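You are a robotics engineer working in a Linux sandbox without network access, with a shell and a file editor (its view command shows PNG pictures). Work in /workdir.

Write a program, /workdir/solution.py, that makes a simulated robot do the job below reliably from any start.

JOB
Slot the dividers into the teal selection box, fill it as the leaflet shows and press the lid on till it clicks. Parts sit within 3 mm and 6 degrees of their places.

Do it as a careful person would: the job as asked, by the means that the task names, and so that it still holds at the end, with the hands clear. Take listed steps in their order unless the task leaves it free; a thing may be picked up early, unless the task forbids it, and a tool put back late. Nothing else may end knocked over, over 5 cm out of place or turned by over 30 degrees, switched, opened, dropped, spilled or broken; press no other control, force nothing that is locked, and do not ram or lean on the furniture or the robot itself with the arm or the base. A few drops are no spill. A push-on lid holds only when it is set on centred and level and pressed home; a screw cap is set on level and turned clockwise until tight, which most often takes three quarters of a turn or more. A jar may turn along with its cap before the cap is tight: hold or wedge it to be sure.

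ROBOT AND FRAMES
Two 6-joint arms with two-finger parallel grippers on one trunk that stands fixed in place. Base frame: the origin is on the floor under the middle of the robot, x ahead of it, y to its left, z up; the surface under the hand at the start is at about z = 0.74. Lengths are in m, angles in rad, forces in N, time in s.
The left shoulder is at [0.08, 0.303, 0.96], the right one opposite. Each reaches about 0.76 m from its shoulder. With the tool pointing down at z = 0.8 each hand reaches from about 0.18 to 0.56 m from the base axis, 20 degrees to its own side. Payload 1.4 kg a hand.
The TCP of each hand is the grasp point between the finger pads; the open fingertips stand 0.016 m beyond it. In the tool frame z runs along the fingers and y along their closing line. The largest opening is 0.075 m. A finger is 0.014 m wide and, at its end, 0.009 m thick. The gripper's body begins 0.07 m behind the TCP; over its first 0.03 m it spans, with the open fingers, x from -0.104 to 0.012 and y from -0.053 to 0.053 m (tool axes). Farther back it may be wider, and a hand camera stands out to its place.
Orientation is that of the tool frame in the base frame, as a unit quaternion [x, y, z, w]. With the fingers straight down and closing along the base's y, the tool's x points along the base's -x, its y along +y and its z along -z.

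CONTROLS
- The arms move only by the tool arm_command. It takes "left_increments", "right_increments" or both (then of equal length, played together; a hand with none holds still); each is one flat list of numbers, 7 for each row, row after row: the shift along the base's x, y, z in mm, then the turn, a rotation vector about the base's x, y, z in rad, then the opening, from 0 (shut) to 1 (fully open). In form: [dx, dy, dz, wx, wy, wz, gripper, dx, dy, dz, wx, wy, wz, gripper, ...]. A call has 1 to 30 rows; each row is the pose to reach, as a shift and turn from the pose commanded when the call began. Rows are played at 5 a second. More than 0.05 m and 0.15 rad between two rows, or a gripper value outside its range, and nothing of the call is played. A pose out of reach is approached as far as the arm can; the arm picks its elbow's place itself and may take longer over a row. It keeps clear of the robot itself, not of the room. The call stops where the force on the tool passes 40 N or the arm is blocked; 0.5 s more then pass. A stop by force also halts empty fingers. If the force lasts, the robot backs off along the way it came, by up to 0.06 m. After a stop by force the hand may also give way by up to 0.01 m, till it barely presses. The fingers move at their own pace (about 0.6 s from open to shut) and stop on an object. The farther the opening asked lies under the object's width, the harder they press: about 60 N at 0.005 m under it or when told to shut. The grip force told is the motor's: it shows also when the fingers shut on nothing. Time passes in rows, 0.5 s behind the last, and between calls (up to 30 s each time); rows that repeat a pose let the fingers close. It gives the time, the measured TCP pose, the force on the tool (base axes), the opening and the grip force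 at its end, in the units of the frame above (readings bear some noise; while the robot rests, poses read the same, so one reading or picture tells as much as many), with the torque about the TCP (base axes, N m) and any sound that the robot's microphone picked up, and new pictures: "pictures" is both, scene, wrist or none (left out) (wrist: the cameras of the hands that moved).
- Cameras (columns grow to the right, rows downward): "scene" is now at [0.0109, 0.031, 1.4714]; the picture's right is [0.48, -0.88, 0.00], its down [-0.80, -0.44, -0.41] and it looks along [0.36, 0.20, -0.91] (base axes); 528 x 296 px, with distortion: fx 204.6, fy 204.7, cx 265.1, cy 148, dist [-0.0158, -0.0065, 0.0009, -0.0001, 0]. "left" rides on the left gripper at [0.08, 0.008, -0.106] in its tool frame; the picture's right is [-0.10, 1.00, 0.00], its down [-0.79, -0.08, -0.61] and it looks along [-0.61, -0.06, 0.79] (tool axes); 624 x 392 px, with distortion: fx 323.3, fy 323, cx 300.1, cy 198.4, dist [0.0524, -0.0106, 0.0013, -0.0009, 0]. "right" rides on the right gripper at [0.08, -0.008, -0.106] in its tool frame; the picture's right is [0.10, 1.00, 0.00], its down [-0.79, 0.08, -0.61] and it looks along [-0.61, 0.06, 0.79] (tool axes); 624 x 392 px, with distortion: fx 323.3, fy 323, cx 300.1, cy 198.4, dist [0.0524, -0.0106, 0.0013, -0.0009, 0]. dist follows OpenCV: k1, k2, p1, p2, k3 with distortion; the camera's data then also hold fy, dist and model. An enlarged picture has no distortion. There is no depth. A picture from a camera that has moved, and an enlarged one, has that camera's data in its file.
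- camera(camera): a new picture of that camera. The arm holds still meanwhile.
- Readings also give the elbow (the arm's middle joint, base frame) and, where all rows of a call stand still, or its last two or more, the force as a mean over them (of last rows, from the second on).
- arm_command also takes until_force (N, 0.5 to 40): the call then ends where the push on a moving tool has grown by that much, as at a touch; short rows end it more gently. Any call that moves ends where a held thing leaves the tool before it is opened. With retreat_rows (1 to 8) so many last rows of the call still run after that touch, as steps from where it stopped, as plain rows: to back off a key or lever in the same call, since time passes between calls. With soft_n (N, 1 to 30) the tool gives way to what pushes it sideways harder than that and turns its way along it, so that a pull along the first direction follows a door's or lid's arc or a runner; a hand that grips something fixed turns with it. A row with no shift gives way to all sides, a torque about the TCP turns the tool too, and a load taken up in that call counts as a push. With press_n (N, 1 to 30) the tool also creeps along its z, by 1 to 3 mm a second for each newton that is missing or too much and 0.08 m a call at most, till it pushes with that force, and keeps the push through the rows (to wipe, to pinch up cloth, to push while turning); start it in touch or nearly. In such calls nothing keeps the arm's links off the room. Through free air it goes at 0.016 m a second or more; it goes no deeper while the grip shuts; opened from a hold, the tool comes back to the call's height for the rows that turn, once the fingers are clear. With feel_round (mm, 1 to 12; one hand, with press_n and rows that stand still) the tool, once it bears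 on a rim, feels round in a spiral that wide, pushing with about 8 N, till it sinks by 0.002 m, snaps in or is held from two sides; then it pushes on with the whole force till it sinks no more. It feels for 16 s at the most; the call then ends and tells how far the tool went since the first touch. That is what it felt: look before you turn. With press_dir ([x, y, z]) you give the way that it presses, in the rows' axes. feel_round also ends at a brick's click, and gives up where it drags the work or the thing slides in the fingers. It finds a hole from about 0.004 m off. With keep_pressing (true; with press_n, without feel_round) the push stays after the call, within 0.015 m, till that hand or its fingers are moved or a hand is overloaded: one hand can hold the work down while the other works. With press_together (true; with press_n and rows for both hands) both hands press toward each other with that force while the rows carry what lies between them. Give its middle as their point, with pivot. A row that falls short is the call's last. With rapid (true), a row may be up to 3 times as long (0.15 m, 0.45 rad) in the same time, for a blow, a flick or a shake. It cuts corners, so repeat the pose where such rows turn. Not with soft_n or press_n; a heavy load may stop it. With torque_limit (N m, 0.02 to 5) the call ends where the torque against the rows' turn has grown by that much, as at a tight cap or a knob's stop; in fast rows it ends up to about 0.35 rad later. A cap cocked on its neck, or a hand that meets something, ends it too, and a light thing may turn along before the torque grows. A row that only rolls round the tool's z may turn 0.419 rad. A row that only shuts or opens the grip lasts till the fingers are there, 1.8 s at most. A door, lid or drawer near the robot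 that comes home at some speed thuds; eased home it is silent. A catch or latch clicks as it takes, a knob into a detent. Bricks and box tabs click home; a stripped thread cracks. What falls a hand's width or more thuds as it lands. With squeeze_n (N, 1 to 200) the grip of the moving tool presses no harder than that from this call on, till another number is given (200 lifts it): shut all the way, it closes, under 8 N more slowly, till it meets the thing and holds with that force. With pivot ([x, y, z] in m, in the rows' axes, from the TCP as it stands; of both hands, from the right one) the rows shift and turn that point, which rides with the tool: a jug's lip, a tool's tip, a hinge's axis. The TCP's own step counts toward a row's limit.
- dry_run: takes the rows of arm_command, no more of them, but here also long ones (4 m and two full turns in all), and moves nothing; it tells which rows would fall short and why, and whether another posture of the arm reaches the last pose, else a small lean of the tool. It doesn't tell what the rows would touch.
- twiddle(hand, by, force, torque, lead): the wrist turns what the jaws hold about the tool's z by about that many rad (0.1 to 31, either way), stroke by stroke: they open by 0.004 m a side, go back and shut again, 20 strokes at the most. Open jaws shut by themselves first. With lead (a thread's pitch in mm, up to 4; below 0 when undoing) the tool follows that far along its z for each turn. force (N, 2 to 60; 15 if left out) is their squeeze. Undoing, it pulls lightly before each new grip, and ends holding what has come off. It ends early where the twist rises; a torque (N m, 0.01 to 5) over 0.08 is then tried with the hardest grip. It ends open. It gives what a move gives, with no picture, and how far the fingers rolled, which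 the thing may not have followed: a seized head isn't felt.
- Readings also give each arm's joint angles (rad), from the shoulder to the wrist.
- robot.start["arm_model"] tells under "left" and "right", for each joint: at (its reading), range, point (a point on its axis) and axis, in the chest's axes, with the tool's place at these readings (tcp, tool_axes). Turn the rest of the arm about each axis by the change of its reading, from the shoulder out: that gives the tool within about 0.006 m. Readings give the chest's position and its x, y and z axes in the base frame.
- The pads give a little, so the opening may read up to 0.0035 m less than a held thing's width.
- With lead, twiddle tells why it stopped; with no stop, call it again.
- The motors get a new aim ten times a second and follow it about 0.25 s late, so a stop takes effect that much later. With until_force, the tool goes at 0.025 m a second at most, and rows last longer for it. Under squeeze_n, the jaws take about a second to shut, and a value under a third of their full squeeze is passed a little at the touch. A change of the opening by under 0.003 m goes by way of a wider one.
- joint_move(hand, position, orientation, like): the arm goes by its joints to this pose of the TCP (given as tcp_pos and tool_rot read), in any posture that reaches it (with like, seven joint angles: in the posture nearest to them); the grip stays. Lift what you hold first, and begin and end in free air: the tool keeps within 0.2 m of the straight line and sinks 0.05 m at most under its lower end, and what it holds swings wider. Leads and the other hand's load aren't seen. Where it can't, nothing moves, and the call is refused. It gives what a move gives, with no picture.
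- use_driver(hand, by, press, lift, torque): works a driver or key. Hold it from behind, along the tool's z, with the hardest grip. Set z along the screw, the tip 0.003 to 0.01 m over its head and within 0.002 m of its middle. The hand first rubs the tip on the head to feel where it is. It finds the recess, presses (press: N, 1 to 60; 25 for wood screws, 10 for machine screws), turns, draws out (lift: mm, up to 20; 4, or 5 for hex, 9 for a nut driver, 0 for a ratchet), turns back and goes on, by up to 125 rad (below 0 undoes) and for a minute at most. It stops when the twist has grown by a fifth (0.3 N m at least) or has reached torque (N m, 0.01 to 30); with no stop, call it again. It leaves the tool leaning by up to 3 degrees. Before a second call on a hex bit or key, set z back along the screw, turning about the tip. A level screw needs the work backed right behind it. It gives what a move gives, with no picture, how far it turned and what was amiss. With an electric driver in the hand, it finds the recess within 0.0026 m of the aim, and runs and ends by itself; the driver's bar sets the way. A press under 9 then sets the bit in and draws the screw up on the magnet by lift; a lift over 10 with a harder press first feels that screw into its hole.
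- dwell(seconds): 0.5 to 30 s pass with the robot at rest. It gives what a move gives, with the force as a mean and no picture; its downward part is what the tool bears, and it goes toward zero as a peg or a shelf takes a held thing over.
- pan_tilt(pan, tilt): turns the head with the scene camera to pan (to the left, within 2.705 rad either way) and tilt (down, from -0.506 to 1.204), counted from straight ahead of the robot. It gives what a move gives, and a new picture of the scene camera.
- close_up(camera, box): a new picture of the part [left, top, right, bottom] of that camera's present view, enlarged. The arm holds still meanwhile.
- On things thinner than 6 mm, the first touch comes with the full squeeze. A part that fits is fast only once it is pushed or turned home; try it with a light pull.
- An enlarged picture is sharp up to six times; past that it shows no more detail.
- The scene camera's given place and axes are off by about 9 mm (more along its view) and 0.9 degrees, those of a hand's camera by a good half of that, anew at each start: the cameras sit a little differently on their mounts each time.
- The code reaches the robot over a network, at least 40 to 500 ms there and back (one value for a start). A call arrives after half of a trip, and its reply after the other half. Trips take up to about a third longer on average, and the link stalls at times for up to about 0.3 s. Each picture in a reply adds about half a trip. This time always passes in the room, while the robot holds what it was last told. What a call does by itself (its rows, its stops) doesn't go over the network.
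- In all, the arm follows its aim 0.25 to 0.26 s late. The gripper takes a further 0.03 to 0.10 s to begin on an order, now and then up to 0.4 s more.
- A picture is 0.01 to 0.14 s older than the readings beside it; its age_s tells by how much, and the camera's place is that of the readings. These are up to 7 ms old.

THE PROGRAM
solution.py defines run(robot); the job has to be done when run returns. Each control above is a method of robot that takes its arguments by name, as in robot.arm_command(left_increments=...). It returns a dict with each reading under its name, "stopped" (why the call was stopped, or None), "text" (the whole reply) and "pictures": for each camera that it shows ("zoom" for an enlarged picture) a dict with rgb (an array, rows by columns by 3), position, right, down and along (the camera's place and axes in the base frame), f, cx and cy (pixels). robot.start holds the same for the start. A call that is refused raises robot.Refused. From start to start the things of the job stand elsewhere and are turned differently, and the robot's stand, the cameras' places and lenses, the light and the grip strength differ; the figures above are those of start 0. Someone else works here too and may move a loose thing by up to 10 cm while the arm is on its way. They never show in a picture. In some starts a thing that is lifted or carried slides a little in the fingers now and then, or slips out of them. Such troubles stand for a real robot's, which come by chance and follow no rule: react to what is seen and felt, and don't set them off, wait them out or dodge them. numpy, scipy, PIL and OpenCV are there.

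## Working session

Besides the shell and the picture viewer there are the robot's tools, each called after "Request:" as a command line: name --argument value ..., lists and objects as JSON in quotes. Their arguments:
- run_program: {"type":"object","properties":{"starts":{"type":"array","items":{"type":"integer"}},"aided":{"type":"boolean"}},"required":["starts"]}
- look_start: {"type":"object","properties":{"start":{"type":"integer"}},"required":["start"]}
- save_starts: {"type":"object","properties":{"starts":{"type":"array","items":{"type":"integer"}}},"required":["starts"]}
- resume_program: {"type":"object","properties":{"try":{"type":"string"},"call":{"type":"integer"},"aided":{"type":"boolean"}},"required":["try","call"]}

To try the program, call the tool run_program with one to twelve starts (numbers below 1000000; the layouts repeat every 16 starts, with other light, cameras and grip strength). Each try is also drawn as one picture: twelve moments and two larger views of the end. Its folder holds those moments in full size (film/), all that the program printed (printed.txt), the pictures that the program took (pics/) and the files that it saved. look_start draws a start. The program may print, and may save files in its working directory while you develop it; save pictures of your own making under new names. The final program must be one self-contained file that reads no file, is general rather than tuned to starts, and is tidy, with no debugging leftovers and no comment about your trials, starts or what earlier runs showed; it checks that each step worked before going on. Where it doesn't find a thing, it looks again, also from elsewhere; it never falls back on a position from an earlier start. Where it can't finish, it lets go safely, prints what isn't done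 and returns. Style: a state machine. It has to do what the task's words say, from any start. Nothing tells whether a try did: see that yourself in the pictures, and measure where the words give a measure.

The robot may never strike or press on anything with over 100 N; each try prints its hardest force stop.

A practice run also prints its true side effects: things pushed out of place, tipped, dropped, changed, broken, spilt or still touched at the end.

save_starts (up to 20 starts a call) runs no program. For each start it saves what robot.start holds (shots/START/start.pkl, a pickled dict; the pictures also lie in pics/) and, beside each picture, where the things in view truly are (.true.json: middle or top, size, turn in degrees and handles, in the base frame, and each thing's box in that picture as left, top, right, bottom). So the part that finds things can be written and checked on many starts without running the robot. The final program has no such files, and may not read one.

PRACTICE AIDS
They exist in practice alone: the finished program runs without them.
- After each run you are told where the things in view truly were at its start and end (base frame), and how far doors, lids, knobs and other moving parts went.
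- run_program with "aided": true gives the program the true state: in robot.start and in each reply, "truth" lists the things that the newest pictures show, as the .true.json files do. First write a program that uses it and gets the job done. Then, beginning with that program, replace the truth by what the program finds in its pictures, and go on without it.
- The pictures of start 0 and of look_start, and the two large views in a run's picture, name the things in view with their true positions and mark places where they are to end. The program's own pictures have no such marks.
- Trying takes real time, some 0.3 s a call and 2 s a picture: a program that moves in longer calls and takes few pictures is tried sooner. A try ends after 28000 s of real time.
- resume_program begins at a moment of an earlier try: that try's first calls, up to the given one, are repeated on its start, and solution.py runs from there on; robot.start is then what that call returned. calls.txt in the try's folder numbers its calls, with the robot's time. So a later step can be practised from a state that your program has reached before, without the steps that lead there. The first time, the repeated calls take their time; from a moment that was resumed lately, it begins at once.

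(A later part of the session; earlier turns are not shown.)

```bash
cd /workdir && cat s/e_job.py
```

```text
# ---------------------------------------------------------------- planning a move

HOVER = 25 * MM


class Move:
    """How one arm is to take a part to a place. `hold` is the part's pose in the tool's frame;
    `pick` and `place` are the part's poses, turned so that the fingers close along their y."""

    def __init__(self, arm, part, pick, place, pitch):
        self.arm, self.part, self.kind = arm, part, part.kind
        self.pick, self.place, self.pitch = pick, place, pitch
        self.hold = inverse(part.kind.hand_on(pitch))
        self.warp, self.match = np.eye(4), 1.0
        self.goal, self.draw = None, 0.0
        self.give, self.nudged = 2.5 * MM, np.zeros(3)

    def hand_at(self, pose):
        return pose @ inverse(self.hold)

    @property
    def held(self):
        return self.arm.pose @ self.hold

    @property
    def looks(self):
        return self.kind.model(racked=True) if self.kind in DIVIDERS else self.kind.model()

    def held_looks(self, **options):
        return self.kind.model(width=self.arm.width + MM, **options) if self.kind in BROWNIES else self.kind.model()

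    @property
    def gripped(self):
        return self.arm.holds(self.kind.grip)


def crowding(kind, pick, others):
    """How far the open fingers come within 6 mm of other brownies."""
    out = kind.wide / 2 + 4 * MM
    tips = apply(pick, [[x * MM, y, 0] for x in (-20, -7, 7) for y in (-out, out)])
    gaps = [np.abs(apply(inverse(other.pose), tips)[:, :2]).max(1).min() - BROWNIE / 2
            for other in others if other.kind in BROWNIES]
    return max(0.0, 6 * MM - min(gaps, default=1.0))


def sits_well(pose, place, within):
    twist = to_twist(inverse(place) @ pose)
    return np.linalg.norm(twist[:2]) < within and abs(twist[5]) < 0.07


def short_of(kind, hold, place, box):
    """How far above its place a part is let go, so that the fingertips stay out of narrow gaps."""
    if kind not in BROWNIES:
        return 0.0
    by_wall = np.abs(apply(inverse(box) @ place, [Y * BROWNIE / 2, -Y * BROWNIE / 2])[:, :2]).max() > 65 * MM
    tips = apply(inverse(box) @ place @ inverse(hold), [[x * MM, 0, FINGER_TIP] for x in (4, -8)])[:, 2].min()
    return max(MM, (3 * MM if by_wall else DIVIDER_TOP + 4 * MM) - tips)


def plan_move(arms, parts, loose, place, box):
    """The easiest way to bring one of some parts to a place, or None. The first arm is preferred."""
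    kind, best = parts[0].kind, (np.inf, None)
    for pitch in np.arange(0, 0.75, 0.1):
        hand = kind.hand_on(pitch)
        for rank, arm in enumerate(arms):
            def strain(pose):
                low = arm.strain(pose @ hand)
                return low if low == np.inf else max(low, arm.strain(raised(pose @ hand, 0.055)))

            basis = pitch + 2 * max(0.0, pitch - 0.35) + 0.25 * rank
            if basis + 30 * min(short_of(kind, inverse(hand), place @ T, box) for T in kind.turns) >= best[0]:
                continue
            places = [(short_of(kind, inverse(hand), place @ T, box), place @ T) for T in kind.turns]
            places = [(30 * short + strain(raised(T, short)), short, T) for short, T in places]
            least = basis + min(cost for cost, _, _ in places)
            for part in parts:
                others = [other for other in loose if other is not part]
                for pick in (part.pose @ T for T in kind.turns):
                    cost = 100 * crowding(kind, pick, others) + 0.1 * part.distance(box)
                    if least + cost < best[0]:
                        cost += basis + strain(pick)
                        for place_cost, short, T in places:
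                            total = cost + place_cost + 0.03 * abs(wrap(yaw_of(T) - yaw_of(pick)))
                            if total < best[0]:
                                best = (total, Move(arm, part, pick, T, pitch))
    return best[1]


def plan_draw(arms, loose, box, most):
    """A move that draws the rack away from the robot, if a divider stands too near it to be taken."""
    racked = sorted((part for part in loose if part.kind in DIVIDERS), key=lambda part: part.pose[0, 3])
    if not racked:
        return None
    arm = min(arms, key=lambda arm: abs(arm.chain.points[0, 1] - racked[0].pose[1, 3]))
    grips = [racked[0].pose @ T @ racked[0].kind.hand_on(0) for T in racked[0].kind.turns]
    need = next((s for s in np.arange(0, 60, 2) * MM if any(arm.reaches(frame(X * s) @ T) for T in grips)), 0.0)
    for part in racked[1:] if need > 0 and most > MM else []:
        move = plan_move([arm], [part], loose, frame(X * min(need + 6 * MM, most)) @ part.pose, box)
        if move is not None:
            move.draw = move.place[0, 3] - move.pick[0, 3]
            return move
    return None


# ---------------------------------------------------------------- the job

WORK_AREA = np.array([0.13, -0.56]), np.array([0.68, 0.58])
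BOX_PLAY = spread([0.4 * MM] * 2, 0.1 * MM, [0.001] * 2, 0.003)
ON_TABLE = spread([3 * MM] * 2, 1.0 * MM, [0.01] * 2, 0.05)
MAYBE_ASKEW = spread([3 * MM] * 3, [0.04] * 2, 0.001)
KNOB_IN_FINGERS = spread(4 * MM, 0.4 * MM, 3 * MM, 0.03, 0.03, 0.001)
DIVIDER_IN_FINGERS = spread(0.2 * MM, 0.3 * MM, 0.3 * MM, 0.01, 0.003, 0.01)
BROWNIE_IN_FINGERS = spread(3 * MM, 0.5 * MM, 3 * MM, 0.015, 0.08, 0.03)
MOST_TRIES = 6
MOST_DRAW = 48 * MM


class Job:
    """The state machine. Each state is a method that returns the next state, or None at the end."""

    def __init__(self, robot):
        self.robot = robot
        self.arms = [Arm(robot, side) for side in ("left", "right")]
        self.busy = None
        self.anchor = self.box = self.scene = self.scene_fix = None
        self.loose, self.placed, self.audited = [], {}, set()
        self.fresh_start = self.find_box
        self.move = None
        self.holding = False
        self.drawn = 0.0
        self.tries = Counter()

    def run(self, state):
        while state is not None:
            dbg("--", state.__name__, lvl=2)  #DBG
            try:
                state = state()
            except (Halted, self.robot.Refused):
                dbg("HALTED in", state.__name__, __import__('sys').exc_info()[1])  #DBG
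                state = self.recover

    # -- helpers

    @property
    def goal(self):
        return next((place for place in LEAFLET if place not in self.placed), None)

    def again(self, what, most):
        """Count a try at something for the present place; whether there may be another."""
        self.tries[what] += 1
        return self.tries[what] <= most

    def park(self):
        """Take the arm that is at work away from the table."""
        arm = self.busy
        if arm is None:
            return
        if arm.pose[2, 3] < 0.86:
            arm.line(raised(arm.pose, 0.87 - arm.pose[2, 3]), 0.015, 0, hold=0)
        arm.go(hand_down([0.3, 0.45 if arm.side == "left" else -0.45, 1.1], 0, 0.5), 0.04)
        self.busy = None

    def engage(self, arm):
        """Let one arm have the table to itself."""
        if self.busy is not arm:
            self.park()
        self.busy = arm

    def release(self, opening=None):
        move, arm = self.move, self.move.arm
        arm.grip(opening or move.kind.parted, 4)
        self.holding = False
        arm.line(raised(arm.pose, 0.045), 0.008, 0, hold=0)
        arm.aim = None

    def zoom(self, point, times):
        half = self.scene.size / times / 2
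        middle = np.clip(self.scene.pixels(point), half, self.scene.size - half)
        box = np.round(np.r_[middle - half, middle + half]).astype(int).tolist()
        view = View(self.robot.close_up(camera="scene", box=box)["pictures"]["zoom"])
        view.pose = self.scene_fix @ view.pose
        return view

    def hide_contents(self, view, but=None):
        for place in self.placed:
            if place is not but and place.kind is not LID:
                view.hide(apply(inverse(view.pose) @ self.box @ place.pose, place.kind.corners), 2)

    def sight_box(self, arm, view, held=None, lidded=False):
        """Fit the box in a hand's view, which tells where that hand is. Returns whether it was seen."""
        bare = view.hidden.copy()
        self.hide_contents(view)
        if held is not None and not lidded:
            view.hide(apply(inverse(arm.mount) @ held.hold, held.kind.corners), 4)
        model, least = (partial(box_edges, tone=DUSKY), 0.3) if lidded else (box_edges, 0.5)
        box = arm.measure(view, self.anchor, model, BOX_PLAY, least, reaches=FAR_REACHES[1:] if lidded else REACHES)
        if box is None:
            dbg("box first", arm.last_fit.shift * 1000, "share %.2f" % arm.last_fit.share)  #DBG
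            guesses = box_guesses(view, inverse(view.pose) @ self.anchor, 0.06)
            box = arm.measure(view, self.anchor, model, BOX_PLAY, least, guesses, FAR_REACHES)
        view.hidden = bare
        dbg("box", arm.side, arm.last_fit.shift * 1000, "share %.2f n %d s %.1f" % (arm.last_fit.share, arm.last_fit.count, arm.last_fit.surprise), lvl=2 if box is not None else 1)  #DBG
        if box is not None:
            self.box = box
        return box is not None

    def head_on_box(self):
        """An enlarged view of the box from the head, placed by the box's edges."""
        view = self.zoom(self.box[:3, 3] + Z * 0.005, 4.5)
        for arm in self.arms:
            arm.hide_in(view)
        bare = view.hidden.copy()
        self.hide_contents(view)
        doubt = spread([0.7 * MM] * 3, [0.003] * 3)
        fit = best_fit(view, box_edges, inverse(view.pose) @ self.box, doubt, reaches=(4, 2.5, 2))
        if fit.share > 0.4:
            view.pose = self.box @ inverse(fit.T)
        dbg("head box", fit.shift * 1000, "share %.2f" % fit.share, lvl=2)  #DBG
        view.hidden = bare
        return view

    def take_stock(self, views, low, high, kinds):
        """Replace what is known of the loose parts in the part of the table that some views show."""
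        plan = Plan(views, TRAYED_TOP, np.maximum(low, WORK_AREA[0]), np.minimum(high, WORK_AREA[1]))
        finders = {find_brownies: BROWNIES, find_dividers: DIVIDERS, find_lid: [LID]}
        wanted = [place.kind for place in LEAFLET if place not in self.placed and place.kind in kinds]
        for finder, its_kinds in finders.items():
            if any(kind in wanted for kind in its_kinds):
                found = [part for part in finder(plan, self.loose)
                         if part.kind is LID or part.distance(self.box) > BOX_HALF * 1.2]
                dbg("found", [(p.kind.name[:7], np.round(p.pose[:3, 3] * 1000).astype(int).tolist()) for p in found], lvl=2)  #DBG
                self.loose = found + [part for part in self.loose if part.kind not in its_kinds or not (
                    plan.covers(part) or any(part.kind is LID or part.distance(new.pose) < 15 * MM for new in found))]

    # -- states: getting to know the table

    def find_box(self):
        for arm in self.arms:
            self.engage(arm)
        self.park()
        for pan, tilt in ((0, 1.1), (0.3, 1.0), (-0.3, 1.0)):
            self.scene = View(self.robot.pan_tilt(pan=pan, tilt=tilt)["pictures"]["scene"])
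            self.scene_fix = np.eye(4)
            rough = spot_box(Plan([self.scene], BOX_TOP, *WORK_AREA))
            if rough is None:
                continue
            view = self.zoom(rough[:3, 3], 4)
            expected = inverse(view.pose) @ rough
            doubt = spread([20 * MM] * 3, [0.015] * 2, 0.05)
            fits = [best_fit(view, box_edges, expected, doubt, [guess]) for guess in box_guesses(view, expected, 0.06)]
            fit = max(fits, key=lambda fit: fit.count * teal_share(view, fit.T) ** 4)
            dbg("scene box", fit.shift * 1000, "share %.2f" % fit.share)  #DBG
            if fit.share > 0.7 and teal_share(view, fit.T) > 0.9:
                seen = view.pose @ fit.T
                self.anchor = self.box = level([*seen[:2, 3], BOX_TOP], yaw_of(seen))
                self.scene_fix = self.box @ inverse(seen)
                self.scene.pose = self.scene_fix @ self.scene.pose
                self.fresh_start = self.calibrate
                return self.calibrate
        return self.give_up

    def calibrate(self):
        """Let each hand see the box from several sides, to learn the errors of its arm and its camera."""
        for arm in self.arms:
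            self.engage(arm)
            inward = 1 if arm.side == "right" else -1
            views = []
            for yaw, pitch, back, aside, up in ((20, 0, 0, 0, 100), (-25, 12, 30, -30, 70), (0, 0, -20, 30, 55),
                                                (50, 20, 40, 0, 90), (90, 0, 0, 30, 55), (100, 15, 30, -30, 100)):
                for lean in range(0, 45, 5):
                    T = hand_down(self.box[:3, 3] + Z * up * MM, inward * np.radians(yaw), np.radians(pitch + lean))
                    T[:2, 3] += (unit(T[:2, 0]) * (back + 2 * lean) + T[:2, 1] * aside * inward) * MM
                    if arm.reaches(T):
                        arm.go(T, opening=FULL_OPENING)
                        views.append(arm.look())
                        break
            if not (arm.find_mount(views) and self.learn_errors(arm, views) >= 3):
                return self.calibrate if self.again("calibrate", 1) else self.give_up
        self.fresh_start = self.survey
        return self.survey

    def learn_errors(self, arm, views):
        """Fit the box in a hand's views, in two rounds. Returns in how many of them it was seen."""
        seen = []
        for view in views * 2:
            if view not in seen:
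                arm.hide_hand(view, FULL_OPENING)
                expected = inverse(arm.model(*view.reading)[0] @ arm.mount) @ self.anchor
                guesses = [expected, *box_guesses(view, expected, 0.06 if seen else 0.15)]
                if arm.measure(view, self.anchor, box_edges, BOX_PLAY / 10, 0.72, guesses, FAR_REACHES) is not None:
                    seen.append(view)
                dbg("cal", arm.side, arm.last_fit.shift * 1000, "share %.2f s %.1f" % (arm.last_fit.share, arm.last_fit.surprise), lvl=2 if view in seen else 1)  #DBG
        return len(seen)

    def survey(self):
        """Find the loose parts with the head's camera."""
        self.park()
        shift = np.array([30, 70, 0]) * MM * (0, 1, -1)[self.tries["survey"] % 3]
        views = [self.zoom(shift + [x, y, TABLE], 4) for x in (0.28, 0.5) for y in (-0.35, -0.11, 0.13, 0.39)]
        self.loose = []
        self.take_stock(views, *WORK_AREA, (*DIVIDERS, *BROWNIES, LID))
        dbg("survey", [p.kind.name[:7] for p in self.loose])  #DBG
        return self.choose

    def sweep(self):
        """Look over the table with the hands' cameras for a part that the head doesn't see."""
        for y, yaw in ((0.38, 0.2), (0.14, 0.0), (0.2, -0.9), (-0.2, 0.9), (-0.14, 0.0), (-0.38, -0.2)):
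            arm, T = self.arms[y < 0], hand_down([0.27, y, 0.93], yaw)
            if arm.reaches(T):
                self.engage(arm)
                arm.go(T, opening=FULL_OPENING)
< truncated lines 312-509 >
...move.kind is LID) and held

    def show_divider(self):
        """Hold the divider across the head's line of sight, and measure how it lies along the fingers."""
        move, arm = self.move, self.move.arm
        across = self.box @ level([SLOT, 0, 16 * MM + DIVIDER[2]], np.pi / 2)
        shown = min((across @ T for T in move.kind.turns),
                    key=lambda T: arm.strain(move.hand_at(T)) + abs(wrap(yaw_of(T) - yaw_of(move.place))))
        arm.go(move.hand_at(raised(shown, move.kind.headroom - 16 * MM)), 0.02)
        arm.line(move.hand_at(shown), 0.005)
        self.sight_both()
        if not self.sight_side_on():
            return self.recover
        askew = abs(to_twist(move.hold @ move.kind.hand_on(move.pitch))[4]) > 0.1
        return self.level_divider if askew and self.again("level", 3) else self.carry

    def level_divider(self):
        """Press a divider that hangs askew on the rim, across a corner, so that it turns back in the eased fingers."""
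        move, arm = self.move, self.move.arm
        upright = move.kind.hand_on(move.pitch)
        middle = to_twist(upright @ move.hold)[0]
        grips = [self.box @ level(0, yaw) @ frame([0, 58 * MM, DIVIDER[2]]) @ T @ frame(-X * middle) @ upright
                 for yaw in np.pi / 4 * np.array([1, 3, 5, 7]) for T in move.kind.turns]
        grip = min(grips, key=lambda T: arm.strain(T) + 0.1 * np.linalg.norm(to_twist(inverse(T) @ arm.pose)[3:]))
        dbg("LEVEL", middle * 1000, arm.strain(grip))  #DBG
        arm.line(raised(arm.pose, 0.03), 0.008, 0)
        arm.go(raised(grip, 0.045), 0.02)
        arm.line(raised(grip, 0.02), 0.005)
        arm.line(raised(grip, -4 * MM), 0.002, 0, hold=3, squeeze_n=10)
        dbg("levelled", to_twist(inverse(grip) @ arm.pose) * 1000, arm.force, arm.pinch)  #DBG
        arm.clasp(move.kind.grip)
        move.hold = inverse(upright) @ frame(X * middle)
        arm.line(raised(arm.pose, 0.025), 0.006, 0)
        return self.show_divider

    def carry(self):
        """Bring the part over its place, turned as suits the way that it lies in the fingers."""
        move, arm = self.move, self.move.arm
        if move.kind not in DIVIDERS:
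            view = arm.look()
            if not self.sight_held(view):
                return self.recover
            if move.kind is LID:
                squared = square_lid(view, move.held)
                move.hold = move.hold if squared is None else inverse(arm.pose) @ squared

        def cost(place):
            short = short_of(move.kind, move.hold, place, self.box)
            strain = max(arm.strain(move.hand_at(raised(place, height))) for height in (short, 0.05))
            return strain + 30 * short + 0.1 * abs(wrap(yaw_of(place) - yaw_of(move.place)))

        best = min((self.place @ T for T in move.kind.turns), key=cost)
        if cost(best) < np.inf:
            move.place = best
        else:
            dbg("NO REACH")  #DBG
            if move.kind not in DIVIDERS:
                return self.put_back
            if self.again("level", 3):
                return self.level_divider
        arm.go(move.hand_at(raised(self.over_place, move.kind.headroom if move.kind is LID else 12 * MM)), 0.02)
        return self.align if move.kind is not LID or self.sight_held(arm.look()) else self.recover

    def align(self):
        move, arm = self.move, self.move.arm
        arm.line(move.hand_at(self.over_place))
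        for attempt in range(6):
            if not self.sight_both():
                return self.recover
            twist, off = self.miss(self.over_place)
            dbg("  align", twist * 1000, lvl=2)  #DBG
            tilt = np.abs(twist[3:5]).max()
            if off > 8 * MM or tilt > 0.1:
                return self.recover
            if off < ((2.0 if move.kind in BROWNIES else 1.0) + 0.2 * attempt) * MM and tilt < 0.025:
                break
            if off > 3 * MM or tilt > 0.015:
                arm.line(move.hand_at(self.over_place))
            arm.trim(move.hand_at(self.over_place))
        if move.kind is LID:
            return self.press_lid
        return self.lower_brownie if move.kind in BROWNIES else self.dip_divider

    def lower_brownie(self):
        move, arm = self.move, self.move.arm
        short = short_of(move.kind, move.hold, self.place, self.box)
        arm.line(move.hand_at(raised(self.place, short + MM)))
        for attempt in range(5):
            view = arm.look()
            self.sight_box(arm, view, move)
            target = raised(self.place, short)
            twist, off = self.miss(target)
            still = self.held_still(view, boxed=True)
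            dbg("lowered", twist * 1000, arm.force)  #DBG
            if off > 5 * MM or not (still or self.tries["recover"] > 1):
                return self.recover
            level_enough = twist[2] < 3 * MM and np.abs(twist[3:5]).max() < 0.03
            if level_enough and off < (0.8 + 0.1 * attempt) * MM:
                break
            if not level_enough:
                arm.line(move.hand_at(raised(target, MM)))
            arm.trim(move.hand_at(target))
        return self.let_go

    def dip_divider(self):
        """Lower the divider's foot inside the rim. Where an end lands on the rim, rise and shift away from it."""
        move, arm = self.move, self.move.arm
        dipped = raised(self.over_place, -18 * MM)
        arm.line(move.hand_at(dipped), 0.002, 0, hold=2)
        twist, _ = self.miss(dipped)
        dbg("dipped", twist * 1000, arm.force, "torque %.2f" % (arm.torque @ dipped[:3, 1]))  #DBG
        torque = arm.torque @ dipped[:3, 1] - 0.07
        if twist[2] < 4 * MM:
            return self.thread_divider if abs(torque) < 0.35 else self.recover
        if not self.again("dip", 5 * (1 + self.tries["recover"])):
            return self.recover
        move.hold = move.hold @ frame(-X * 2.5 * MM * np.sign(torque))
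        arm.line(move.hand_at(raised(self.over_place, 6 * MM)))
        return self.align

    def thread_divider(self):
        """Bring the divider's ends over their slots, leaving it along its length where the walls have put it."""
        move, arm = self.move, self.move.arm
        for _ in range(3):
            self.sight_box(arm, arm.look(), move)
            target = self.place @ frame(X * self.miss(self.place)[0][0])
            dbg("thread", self.miss(self.place)[0] * 1000)  #DBG
            if self.miss(target)[1] < 0.9 * MM:
                break
            arm.trim(move.hand_at(target))
        return self.lower_divider

    def lower_divider(self):
        move, arm = self.move, self.move.arm
        arm.line(move.hand_at(raised(self.place, -3 * MM)), 0.003, 0, hold=2)
        self.sight_box(arm, arm.look(), move)
        twist, _ = self.miss(self.place)
        dbg("lowered", twist * 1000, arm.force)  #DBG
        return self.let_go if twist[2] < (12 if self.tries["recover"] else 4) * MM else self.recover

    def press_lid(self):
        move, arm = self.move, self.move.arm
        arm.line(move.hand_at(raised(self.place, 9 * MM)), 0.003, 0.3)
        seen = self.sight_both()
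        dbg("lid near", self.miss(self.place)[0] * 1000)  #DBG
        arm.trim(move.hand_at(self.place))
        dbg("lid trimmed", self.miss(self.place)[0] * 1000)  #DBG
        if seen and self.miss(self.place)[1] < 2.5 * MM:
            arm.line(move.hand_at(raised(self.place, 2 * MM)), 0.003, 0)
            with suppress(Halted):
                arm.grip(0, 10, press_n=30, press_dir=[0, 0, -1])
            arm.aim = None
            dbg("pressed", self.miss(self.place)[0] * 1000, "snap" in arm.heard)  #DBG
            if self.miss(self.place)[0][2] < (3 if "snap" in arm.heard else -2) * MM:
                return self.let_go
        return self.recover

    def let_go(self):
        self.release()
        return self.inspect

    # -- states: checking and mending

    def sight_placed(self, view, move):
        """The pose of a part that should sit at its place in the box, or None."""
        kind, place = move.kind, move.kind.nearest(self.box @ move.goal.pose, move.place)
        model = kind.model(boxed=True) if kind in BROWNIES else kind.model()
        expected = inverse(view.pose) @ place
        guesses = [expected]
        if kind in BROWNIES:
            near = steps_to(6 * MM, MM)
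            guesses.append(search(view, expected, model, (0, near), (1, near), (5, steps_to(0.28, 0.07))))
        doubt = spread([4 * MM] * 2, 0.3 * MM, [0.003] * 2, 0.1 if kind in BROWNIES else 0.01)
        fit = best_fit(view, model, expected, doubt, guesses, (5, 3, 2, 2))
        dbg("placed", kind.name[:7], move.goal.pose[:2, 3] * 1000, "world", (place[:3, :3] @ fit.shift[:3] * 1000)[:2], "%.1f deg" % np.degrees(fit.shift[5]), "share %.2f" % fit.share)  #DBG
        return view.pose @ fit.T if fit.share > (0.5 if kind in BROWNIES else 0.35) else None

    def inspect(self):
        """See that the part sits in its place, from the hand or else from the head."""
        move, arm, kind = self.move, self.move.arm, self.move.kind
        arm.grip(FULL_OPENING, 3)
        view = arm.look()
        self.placed[move.goal] = move
        self.sight_box(arm, view, lidded=kind is LID)
        seen = self.sight_placed(view, move)
        if seen is None:
            self.park()
            view = self.head_on_box()
            seen = self.sight_placed(view, move)
        if kind is LID:
            missing = seen is None or not sits_well(seen, self.place, 4 * MM)
        else:
            missing = seen is None and self.shows_teal(view, move.goal)
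        if missing:
            dbg("NOT THERE")  #DBG
            del self.placed[move.goal]
            return self.survey
        within = ((1.3 if move.goal in self.audited else 1.8) + 0.15 * self.tries["nudge"]) * MM
        if kind in BROWNIES and seen is not None and not sits_well(seen, self.place, within) and self.again("nudge", 4):
            move.pick = seen
            return self.nudge
        self.tries.clear()
        return self.choose

    def shows_teal(self, view, place):
        """Whether a view is mostly teal where the top of a part belongs."""
        reach = 0.4 * place.kind.size[0]
        tints = view.tints_at(apply(self.box @ place.pose, np.linspace(-reach, reach, 21)[:, None] * X))
        return len(tints) > 0 and np.median(tints[:, 0]) < -0.12

    def nudge(self):
        """Slide a brownie to the middle of its cell with the fingertips on its top. The hand goes
        farther by the give of the fingers and the cake, which is learnt from what the last nudge left."""
        move, arm, kind = self.move, self.move.arm, self.move.kind
        move.hold = inverse(kind.hand_on(move.pitch, 4 * MM))
        if self.busy is not arm:
            return self.revisit
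        way = (self.place - move.pick)[:3, 3] * [1, 1, 0]
        move.give, move.nudged = np.clip(move.give + 0.6 * way @ move.nudged, MM, 6 * MM), unit(way)
        arm.grip(14 * MM, 3)
        for height in (26 * MM, 12 * MM):
            arm.line(move.hand_at(raised(move.pick, height)), 0.004)
        arm.trim(move.hand_at(move.pick), 1.5 * MM)
        arm.line(move.hand_at(move.pick), 0.002, 0)
        dbg("nudge", self.miss(move.pick)[0] * 1000, arm.force)  #DBG
        target = frame(move.nudged * move.give) @ self.place @ inverse(move.pick) @ arm.pose
        arm.trim(target)
        dbg("nudged", to_twist(inverse(target) @ arm.pose) * 1000, arm.force)  #DBG
        arm.line(raised(arm.pose, 0.05), 0.008, 0, hold=0)
        return self.inspect

    def audit(self):
        """With the hands away, see from the head that the brownies, or the lid, still sit in their places."""
        self.park()
        view = self.head_on_box()
        for place, move in self.placed.items():
            if place.kind not in DIVIDERS and place not in self.audited:
                self.audited.add(place)
                self.move, seen = move, self.sight_placed(view, move)
                if seen is None or not sits_well(seen, self.place, 2.1 * MM):
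                    return self.revisit
        return self.choose

    def revisit(self):
        """Bring the hand back over a placed part for a close look."""
        move = self.move
        dbg("REVISIT")  #DBG
        self.engage(move.arm)
        move.arm.go(raised(self.place @ move.kind.hand_on(move.pitch), 0.06), opening=FULL_OPENING)
        return self.inspect

    # -- states: setbacks and the end

    def recover(self):
        """After a stop or a doubt: rise clear, and go on with the part if it is still held."""
        move, arm = self.move, self.busy
        if arm is None or not self.again("recover", MOST_TRIES):
            return self.give_up
        dbg("RECOVER", arm.width * 1000, arm.pose[:3, 3] * 1000)  #DBG
        arm.look()  #DBG
        if self.box is not None: self.zoom(arm.pose[:3, 3], 3)  #DBG
        at_place = self.holding and self.miss(self.place)[1] < 10 * MM
        self.holding = self.holding and move.gripped
        if not self.holding:
            arm.grip(max(arm.opening, arm.width + 8 * MM))
        if arm.pose[2, 3] < 0.85:
            arm.line(raised(arm.pose, 0.855 - arm.pose[2, 3]), 0.006, 0)
        self.holding = self.holding and move.gripped
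        if not self.holding:
            return self.revisit if at_place and move.kind is not LID else self.fresh_start
        if move.kind in DIVIDERS:
            return self.show_divider
        return self.carry if self.tries["recover"] % 3 else self.put_back

    def set_down(self):
        """Set the held part down where it was taken from."""
        move, arm = self.move, self.move.arm
        T = move.hand_at(move.pick)
        if not arm.reaches(T):
            T = move.pick @ move.kind.hand_on(move.pitch)
        arm.line(raised(arm.pose, max(0.0, 0.85 - arm.pose[2, 3])), 0.006, 0)
        arm.go(raised(T, 0.06), 0.02)
        arm.line(T, 0.004, 0)
        self.release(move.kind.wide)

    def put_back(self):
        """Set the held part down, to take it afresh."""
        dbg("PUT BACK")  #DBG
        self.set_down()
        return self.survey

    def give_up(self):
        with suppress(Halted, self.robot.Refused):
            if self.holding:
                self.set_down()
        with suppress(Halted, self.robot.Refused):
            if self.busy is not None:
                self.busy.grip(max(self.busy.opening, self.busy.width + 8 * MM))
            self.park()
        missing = Counter(place.kind.name for place in LEAFLET if place not in self.placed)
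        print("Not done:", ", ".join(f"{count} x {name}" for name, count in missing.items()) or "the last check")
        return None

    def finish(self):
        self.park()
        print("The box is filled and its lid is on.")
        return None


def run(robot):
    robot = Counted(robot)  #DBG
    job = Job(robot)
    return dbg_run(job, job.find_box)  #DBG
    job.run(job.find_box)
```

```bash
cd /workdir && sed -n 305,512p s/e_job.py
```

```text
    def sweep(self):
        """Look over the table with the hands' cameras for a part that the head doesn't see."""
        for y, yaw in ((0.38, 0.2), (0.14, 0.0), (0.2, -0.9), (-0.2, 0.9), (-0.14, 0.0), (-0.38, -0.2)):
            arm, T = self.arms[y < 0], hand_down([0.27, y, 0.93], yaw)
            if arm.reaches(T):
                self.engage(arm)
                arm.go(T, opening=FULL_OPENING)
                self.take_stock([arm.look()], *WORK_AREA, [self.goal.kind])
                if any(part.kind is self.goal.kind for part in self.loose):
                    break
        return self.choose

    # -- states: fetching a part

    def choose(self):
        goal = self.goal
        dbg_state(self)  #DBG
        due = {place for place in self.placed if place.kind not in DIVIDERS} - self.audited
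        if due and (goal is None or goal.kind is LID):
            return self.audit
        if goal is None:
            return self.finish
        if not self.again("choose", 3 * MOST_TRIES):
            return self.give_up
        parts = [part for part in self.loose if part.kind is goal.kind]
        arms = self.arms if goal.kind in BROWNIES else self.arms[::-1]
        self.move = plan_draw(arms, self.loose, self.box, MOST_DRAW - self.drawn)
        if self.move is None and parts:
            self.move = plan_move(arms, parts, self.loose, self.box @ goal.pose, self.box)
        if self.move is None:
            dbg("no plan for", goal.kind.name, len(parts))  #DBG
            return self.survey if self.again("survey", 2) else self.sweep if self.again("sweep", 2) else self.give_up
        dbg("== %d" % LEAFLET.index(goal), goal.kind.name, self.move.arm.side, self.move.pick[:3, 3] * 1000, "yaw %.0f>%.0f pitch %.1f" % (np.degrees(yaw_of(self.move.pick)), np.degrees(yaw_of(self.move.place)), self.move.pitch))  #DBG
        self.move.goal = goal
        return self.scout

    def scout(self):
        """Look at the part and its neighbours from a little way off."""
        move, arm = self.move, self.move.arm
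        self.engage(arm)
        arm.go(raised(move.hand_at(move.pick), HOVER) @ frame(-Z * 0.06), opening=move.kind.wide)
        middle = move.pick[:2, 3]
        self.take_stock([arm.look()], middle - 0.13, middle + 0.13, [move.kind])
        for part in self.loose:
            pick = part.kind.nearest(part.pose, move.pick)
            change = to_twist(inverse(move.pick) @ pick)
            if part.kind is move.kind and np.linalg.norm(change[:3]) < 15 * MM and np.linalg.norm(change[3:]) < 0.15:
                move.part, move.pick = part, pick
                return self.take_aim
        dbg("scout: gone")  #DBG
        return self.choose

    def take_aim(self):
        move, arm, kind = self.move, self.move.arm, self.move.kind
        for _ in range(3):
            arm.line(raised(move.hand_at(move.pick), HOVER), 0.007)
            view = arm.look()
            near = steps_to(8 * MM, MM)
            guess = search(view, inverse(view.pose) @ move.pick, move.looks, (0, near), (1, near))
            free = MAYBE_ASKEW if kind is LID else ON_TABLE
            pose = arm.measure(view, move.pick, move.looks, free, 0.55, [guess], (5, 3, 2))
            dbg("aim", arm.last_fit.shift * 1000, "share %.2f s %.1f" % (arm.last_fit.share, arm.last_fit.surprise), lvl=2 if pose is not None else 1)  #DBG
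            if pose is None:
                self.loose.remove(move.part)
                return self.back_off
            move.pick = move.part.pose = pose
            miss = to_twist(inverse(raised(pose, HOVER)) @ move.held)
            dbg("  miss", miss * 1000, lvl=2)  #DBG
            if np.abs(miss[:2]).max() < 5 * MM and abs(miss[5]) < 0.04:
                break
        return self.grasp

    def grasp(self):
        move, arm, kind = self.move, self.move.arm, self.move.kind
        for _ in range(3):
            arm.line(move.hand_at(move.pick), 0.004)
            if abs((move.held - move.pick)[2, 3]) < 2 * MM:
                break
        arm.trim(move.hand_at(move.pick), 0.9 * MM)
        view = arm.look()
        doubt = spread([0.8 * MM] * 2, 0.6 * MM, [0.004] * 2, 0.01)
        fit = best_fit(view, move.looks, inverse(view.pose) @ move.pick, doubt, reaches=(6, 3, 2))
        dbg("last look", fit.shift * 1000, "share %.2f" % fit.share)  #DBG
        if fit.share < 0.35:
            return self.back_off
        # The fingers centre the part between them, and square it unless its knob is round.
        off = to_twist(inverse(move.held) @ view.pose @ fit.T) * [1, 0, 1, kind is LID, 1, kind is LID]
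        arm.clasp(kind.grip)
        move.hold = move.hold @ from_twist(off)
        dbg("grasp off", off * 1000, "width %.1f" % (arm.width * 1000), arm.pinch)  #DBG
        if not move.gripped:
            return self.back_off
        if move.draw:
            return self.draw_rack
        if kind in BROWNIES:
            self.learn_warp(arm.look())
        self.loose.remove(move.part)
        self.holding = True
        arm.line(raised(arm.pose, BOX_TOP + kind.headroom + kind.size[2] - move.held[2, 3]), 0.007, 0.3, hold=0)
        return self.show_divider if kind in DIVIDERS else self.carry

    def back_off(self):
        dbg("BACK OFF")  #DBG
        self.release(self.move.kind.wide)
        return self.choose

    def draw_rack(self):
        """Draw the rack out by the gripped divider."""
        move, arm = self.move, self.move.arm
        before, extra = arm.pose, 0.0
        for _ in range(4):
            arm.line(frame(X * (move.draw + extra)) @ before, 0.003, 0)
            drawn = (arm.pose - before)[0, 3]
            dbg("drawn", move.draw * 1000, (arm.pose - before)[:3, 3] * 1000, arm.force)  #DBG
            if drawn > move.draw - 2 * MM:
                break
            extra = min(extra + 0.8 * (move.draw - drawn), 15 * MM)
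        self.drawn += max(drawn, 2 * MM)
        for part in self.loose:
            if part.kind in DIVIDERS:
                part.pose = frame(X * drawn) @ part.pose
        self.release()
        return self.choose

    # -- states: putting it in place

    def seek_held(self, view, reach, tilt):
        """Search for a brownie or the lid in the fingers, as far as it may have slid and turned."""
        move = self.move
        T = inverse(move.arm.mount) @ move.hold @ move.warp
        near = steps_to(reach, 1.5 * MM)
        guess = search(view, T, move.held_looks(), (0, near), (2, near), (4, steps_to(tilt, 0.04)))
        doubt = KNOB_IN_FINGERS if move.kind is LID else BROWNIE_IN_FINGERS
        fits = [best_fit(view, move.held_looks(), start, doubt, reaches=(5, 3, 2, 2)) for start in (T, guess)]
        fit = max(fits, key=lambda fit: fit.count + 3 * (fit is fits[0]))
        dbg("seek held", to_twist(inverse(T) @ fit.T) * 1000, "share %.2f n %d w %.1f" % (fit.share, fit.count, move.arm.width * 1000))  #DBG
        return fit

    def learn_warp(self, view):
        """Note how far the fit of a freshly squeezed brownie is from where it truly is."""
        fit = self.seek_held(view, 3 * MM, 0.04)
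        self.move.warp = inverse(self.move.hold) @ self.move.arm.mount @ fit.T
        self.move.match = fit.share

    def held_still(self, view, **options):
        """Whether a brownie lies in the fingers as it did."""
        move = self.move
        expected = inverse(move.arm.mount) @ move.hold @ move.warp
        fit = best_fit(view, move.held_looks(**options), expected, spread([0.15 * MM] * 3, [0.004] * 3), reaches=(2,))
        dbg("held still", "share %.2f of %.2f w %.1f f %.1f" % (fit.share, move.match, move.arm.width * 1000, self.robot.last.get(move.arm.side + "_finger_force", -1)), lvl=2)  #DBG
        return fit.share > (0.4 if options else max(0.45, 0.75 * move.match))

    def sight_held(self, view):
        """Measure how the part lies in the fingers. Returns whether it is there."""
        move, arm, kind = self.move, self.move.arm, self.move.kind
        if not move.gripped:
            return False
        if kind in BROWNIES and self.held_still(view):
            return True
        if kind not in DIVIDERS:
            fit = self.seek_held(view, 12 * MM, 0.6 if kind in BROWNIES else 0.32)
            move.match = fit.share
        else:
            fit = best_fit(view, move.held_looks(), inverse(arm.mount) @ move.hold, DIVIDER_IN_FINGERS)
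            dbg("held", fit.shift * 1000, "share %.2f n %d w %.1f" % (fit.share, fit.count, arm.width * 1000), lvl=2 if fit.share > 0.4 and fit.surprise < 2 else 1)  #DBG
        seen = fit.share > (0.68 if kind is LID else 0.4)
        if seen:
            move.hold = arm.mount @ fit.T @ inverse(move.warp)
        return seen or kind in DIVIDERS

    def sight_side_on(self):
        """Measure from the head how a divider lies along the fingers."""
        move = self.move
        view = self.head_on_box()
        doubt = spread(10 * MM, 0.4 * MM, 2 * MM, 0.01, 0.1, 0.004)
        expected = inverse(view.pose) @ move.held
        guess = search(view, expected, move.kind.model(),
                       (0, steps_to(30 * MM, 1.5 * MM)), (2, steps_to(9 * MM, 1.5 * MM)), (4, steps_to(0.5, 0.02)))
        fit = best_fit(view, move.kind.model(), expected, doubt, [guess], (4, 2.5, 2))
        dbg("side on", fit.shift * 1000, "share %.2f n %d" % (fit.share, fit.count))  #DBG
        seen = fit.share > 0.6 and fit.doubt[0, 0] < MM ** 2
        if seen:
            move.hold = move.hold @ from_twist(fit.shift * [1, 0, 1, 0, 1, 0])
        return seen

    @property
    def place(self):
        return self.move.kind.nearest(self.box @ self.move.goal.pose, self.move.place)

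    @property
    def over_place(self):
        """The part's pose with its foot just above the rim."""
        kind = self.move.kind
        return raised(self.place, BOX_TOP + (12 if kind is LID else 8) * MM + kind.size[2] - self.place[2, 3])

    def miss(self, pose):
        """The held part's twist away from a pose, and how far that puts its ends off sideways."""
        twist = to_twist(inverse(pose) @ self.move.held)
        return twist, np.linalg.norm(twist[:2]) + abs(twist[5]) * self.move.kind.size[0] / 2

    def sight_both(self):
        move, arm = self.move, self.move.arm
        view = arm.look()
        held = self.sight_held(view)
        return self.sight_box(arm, view, move, move.kind is LID) and held

    def show_divider(self):
        """Hold the divider across the head's line of sight, and measure how it lies along the fingers."""
```

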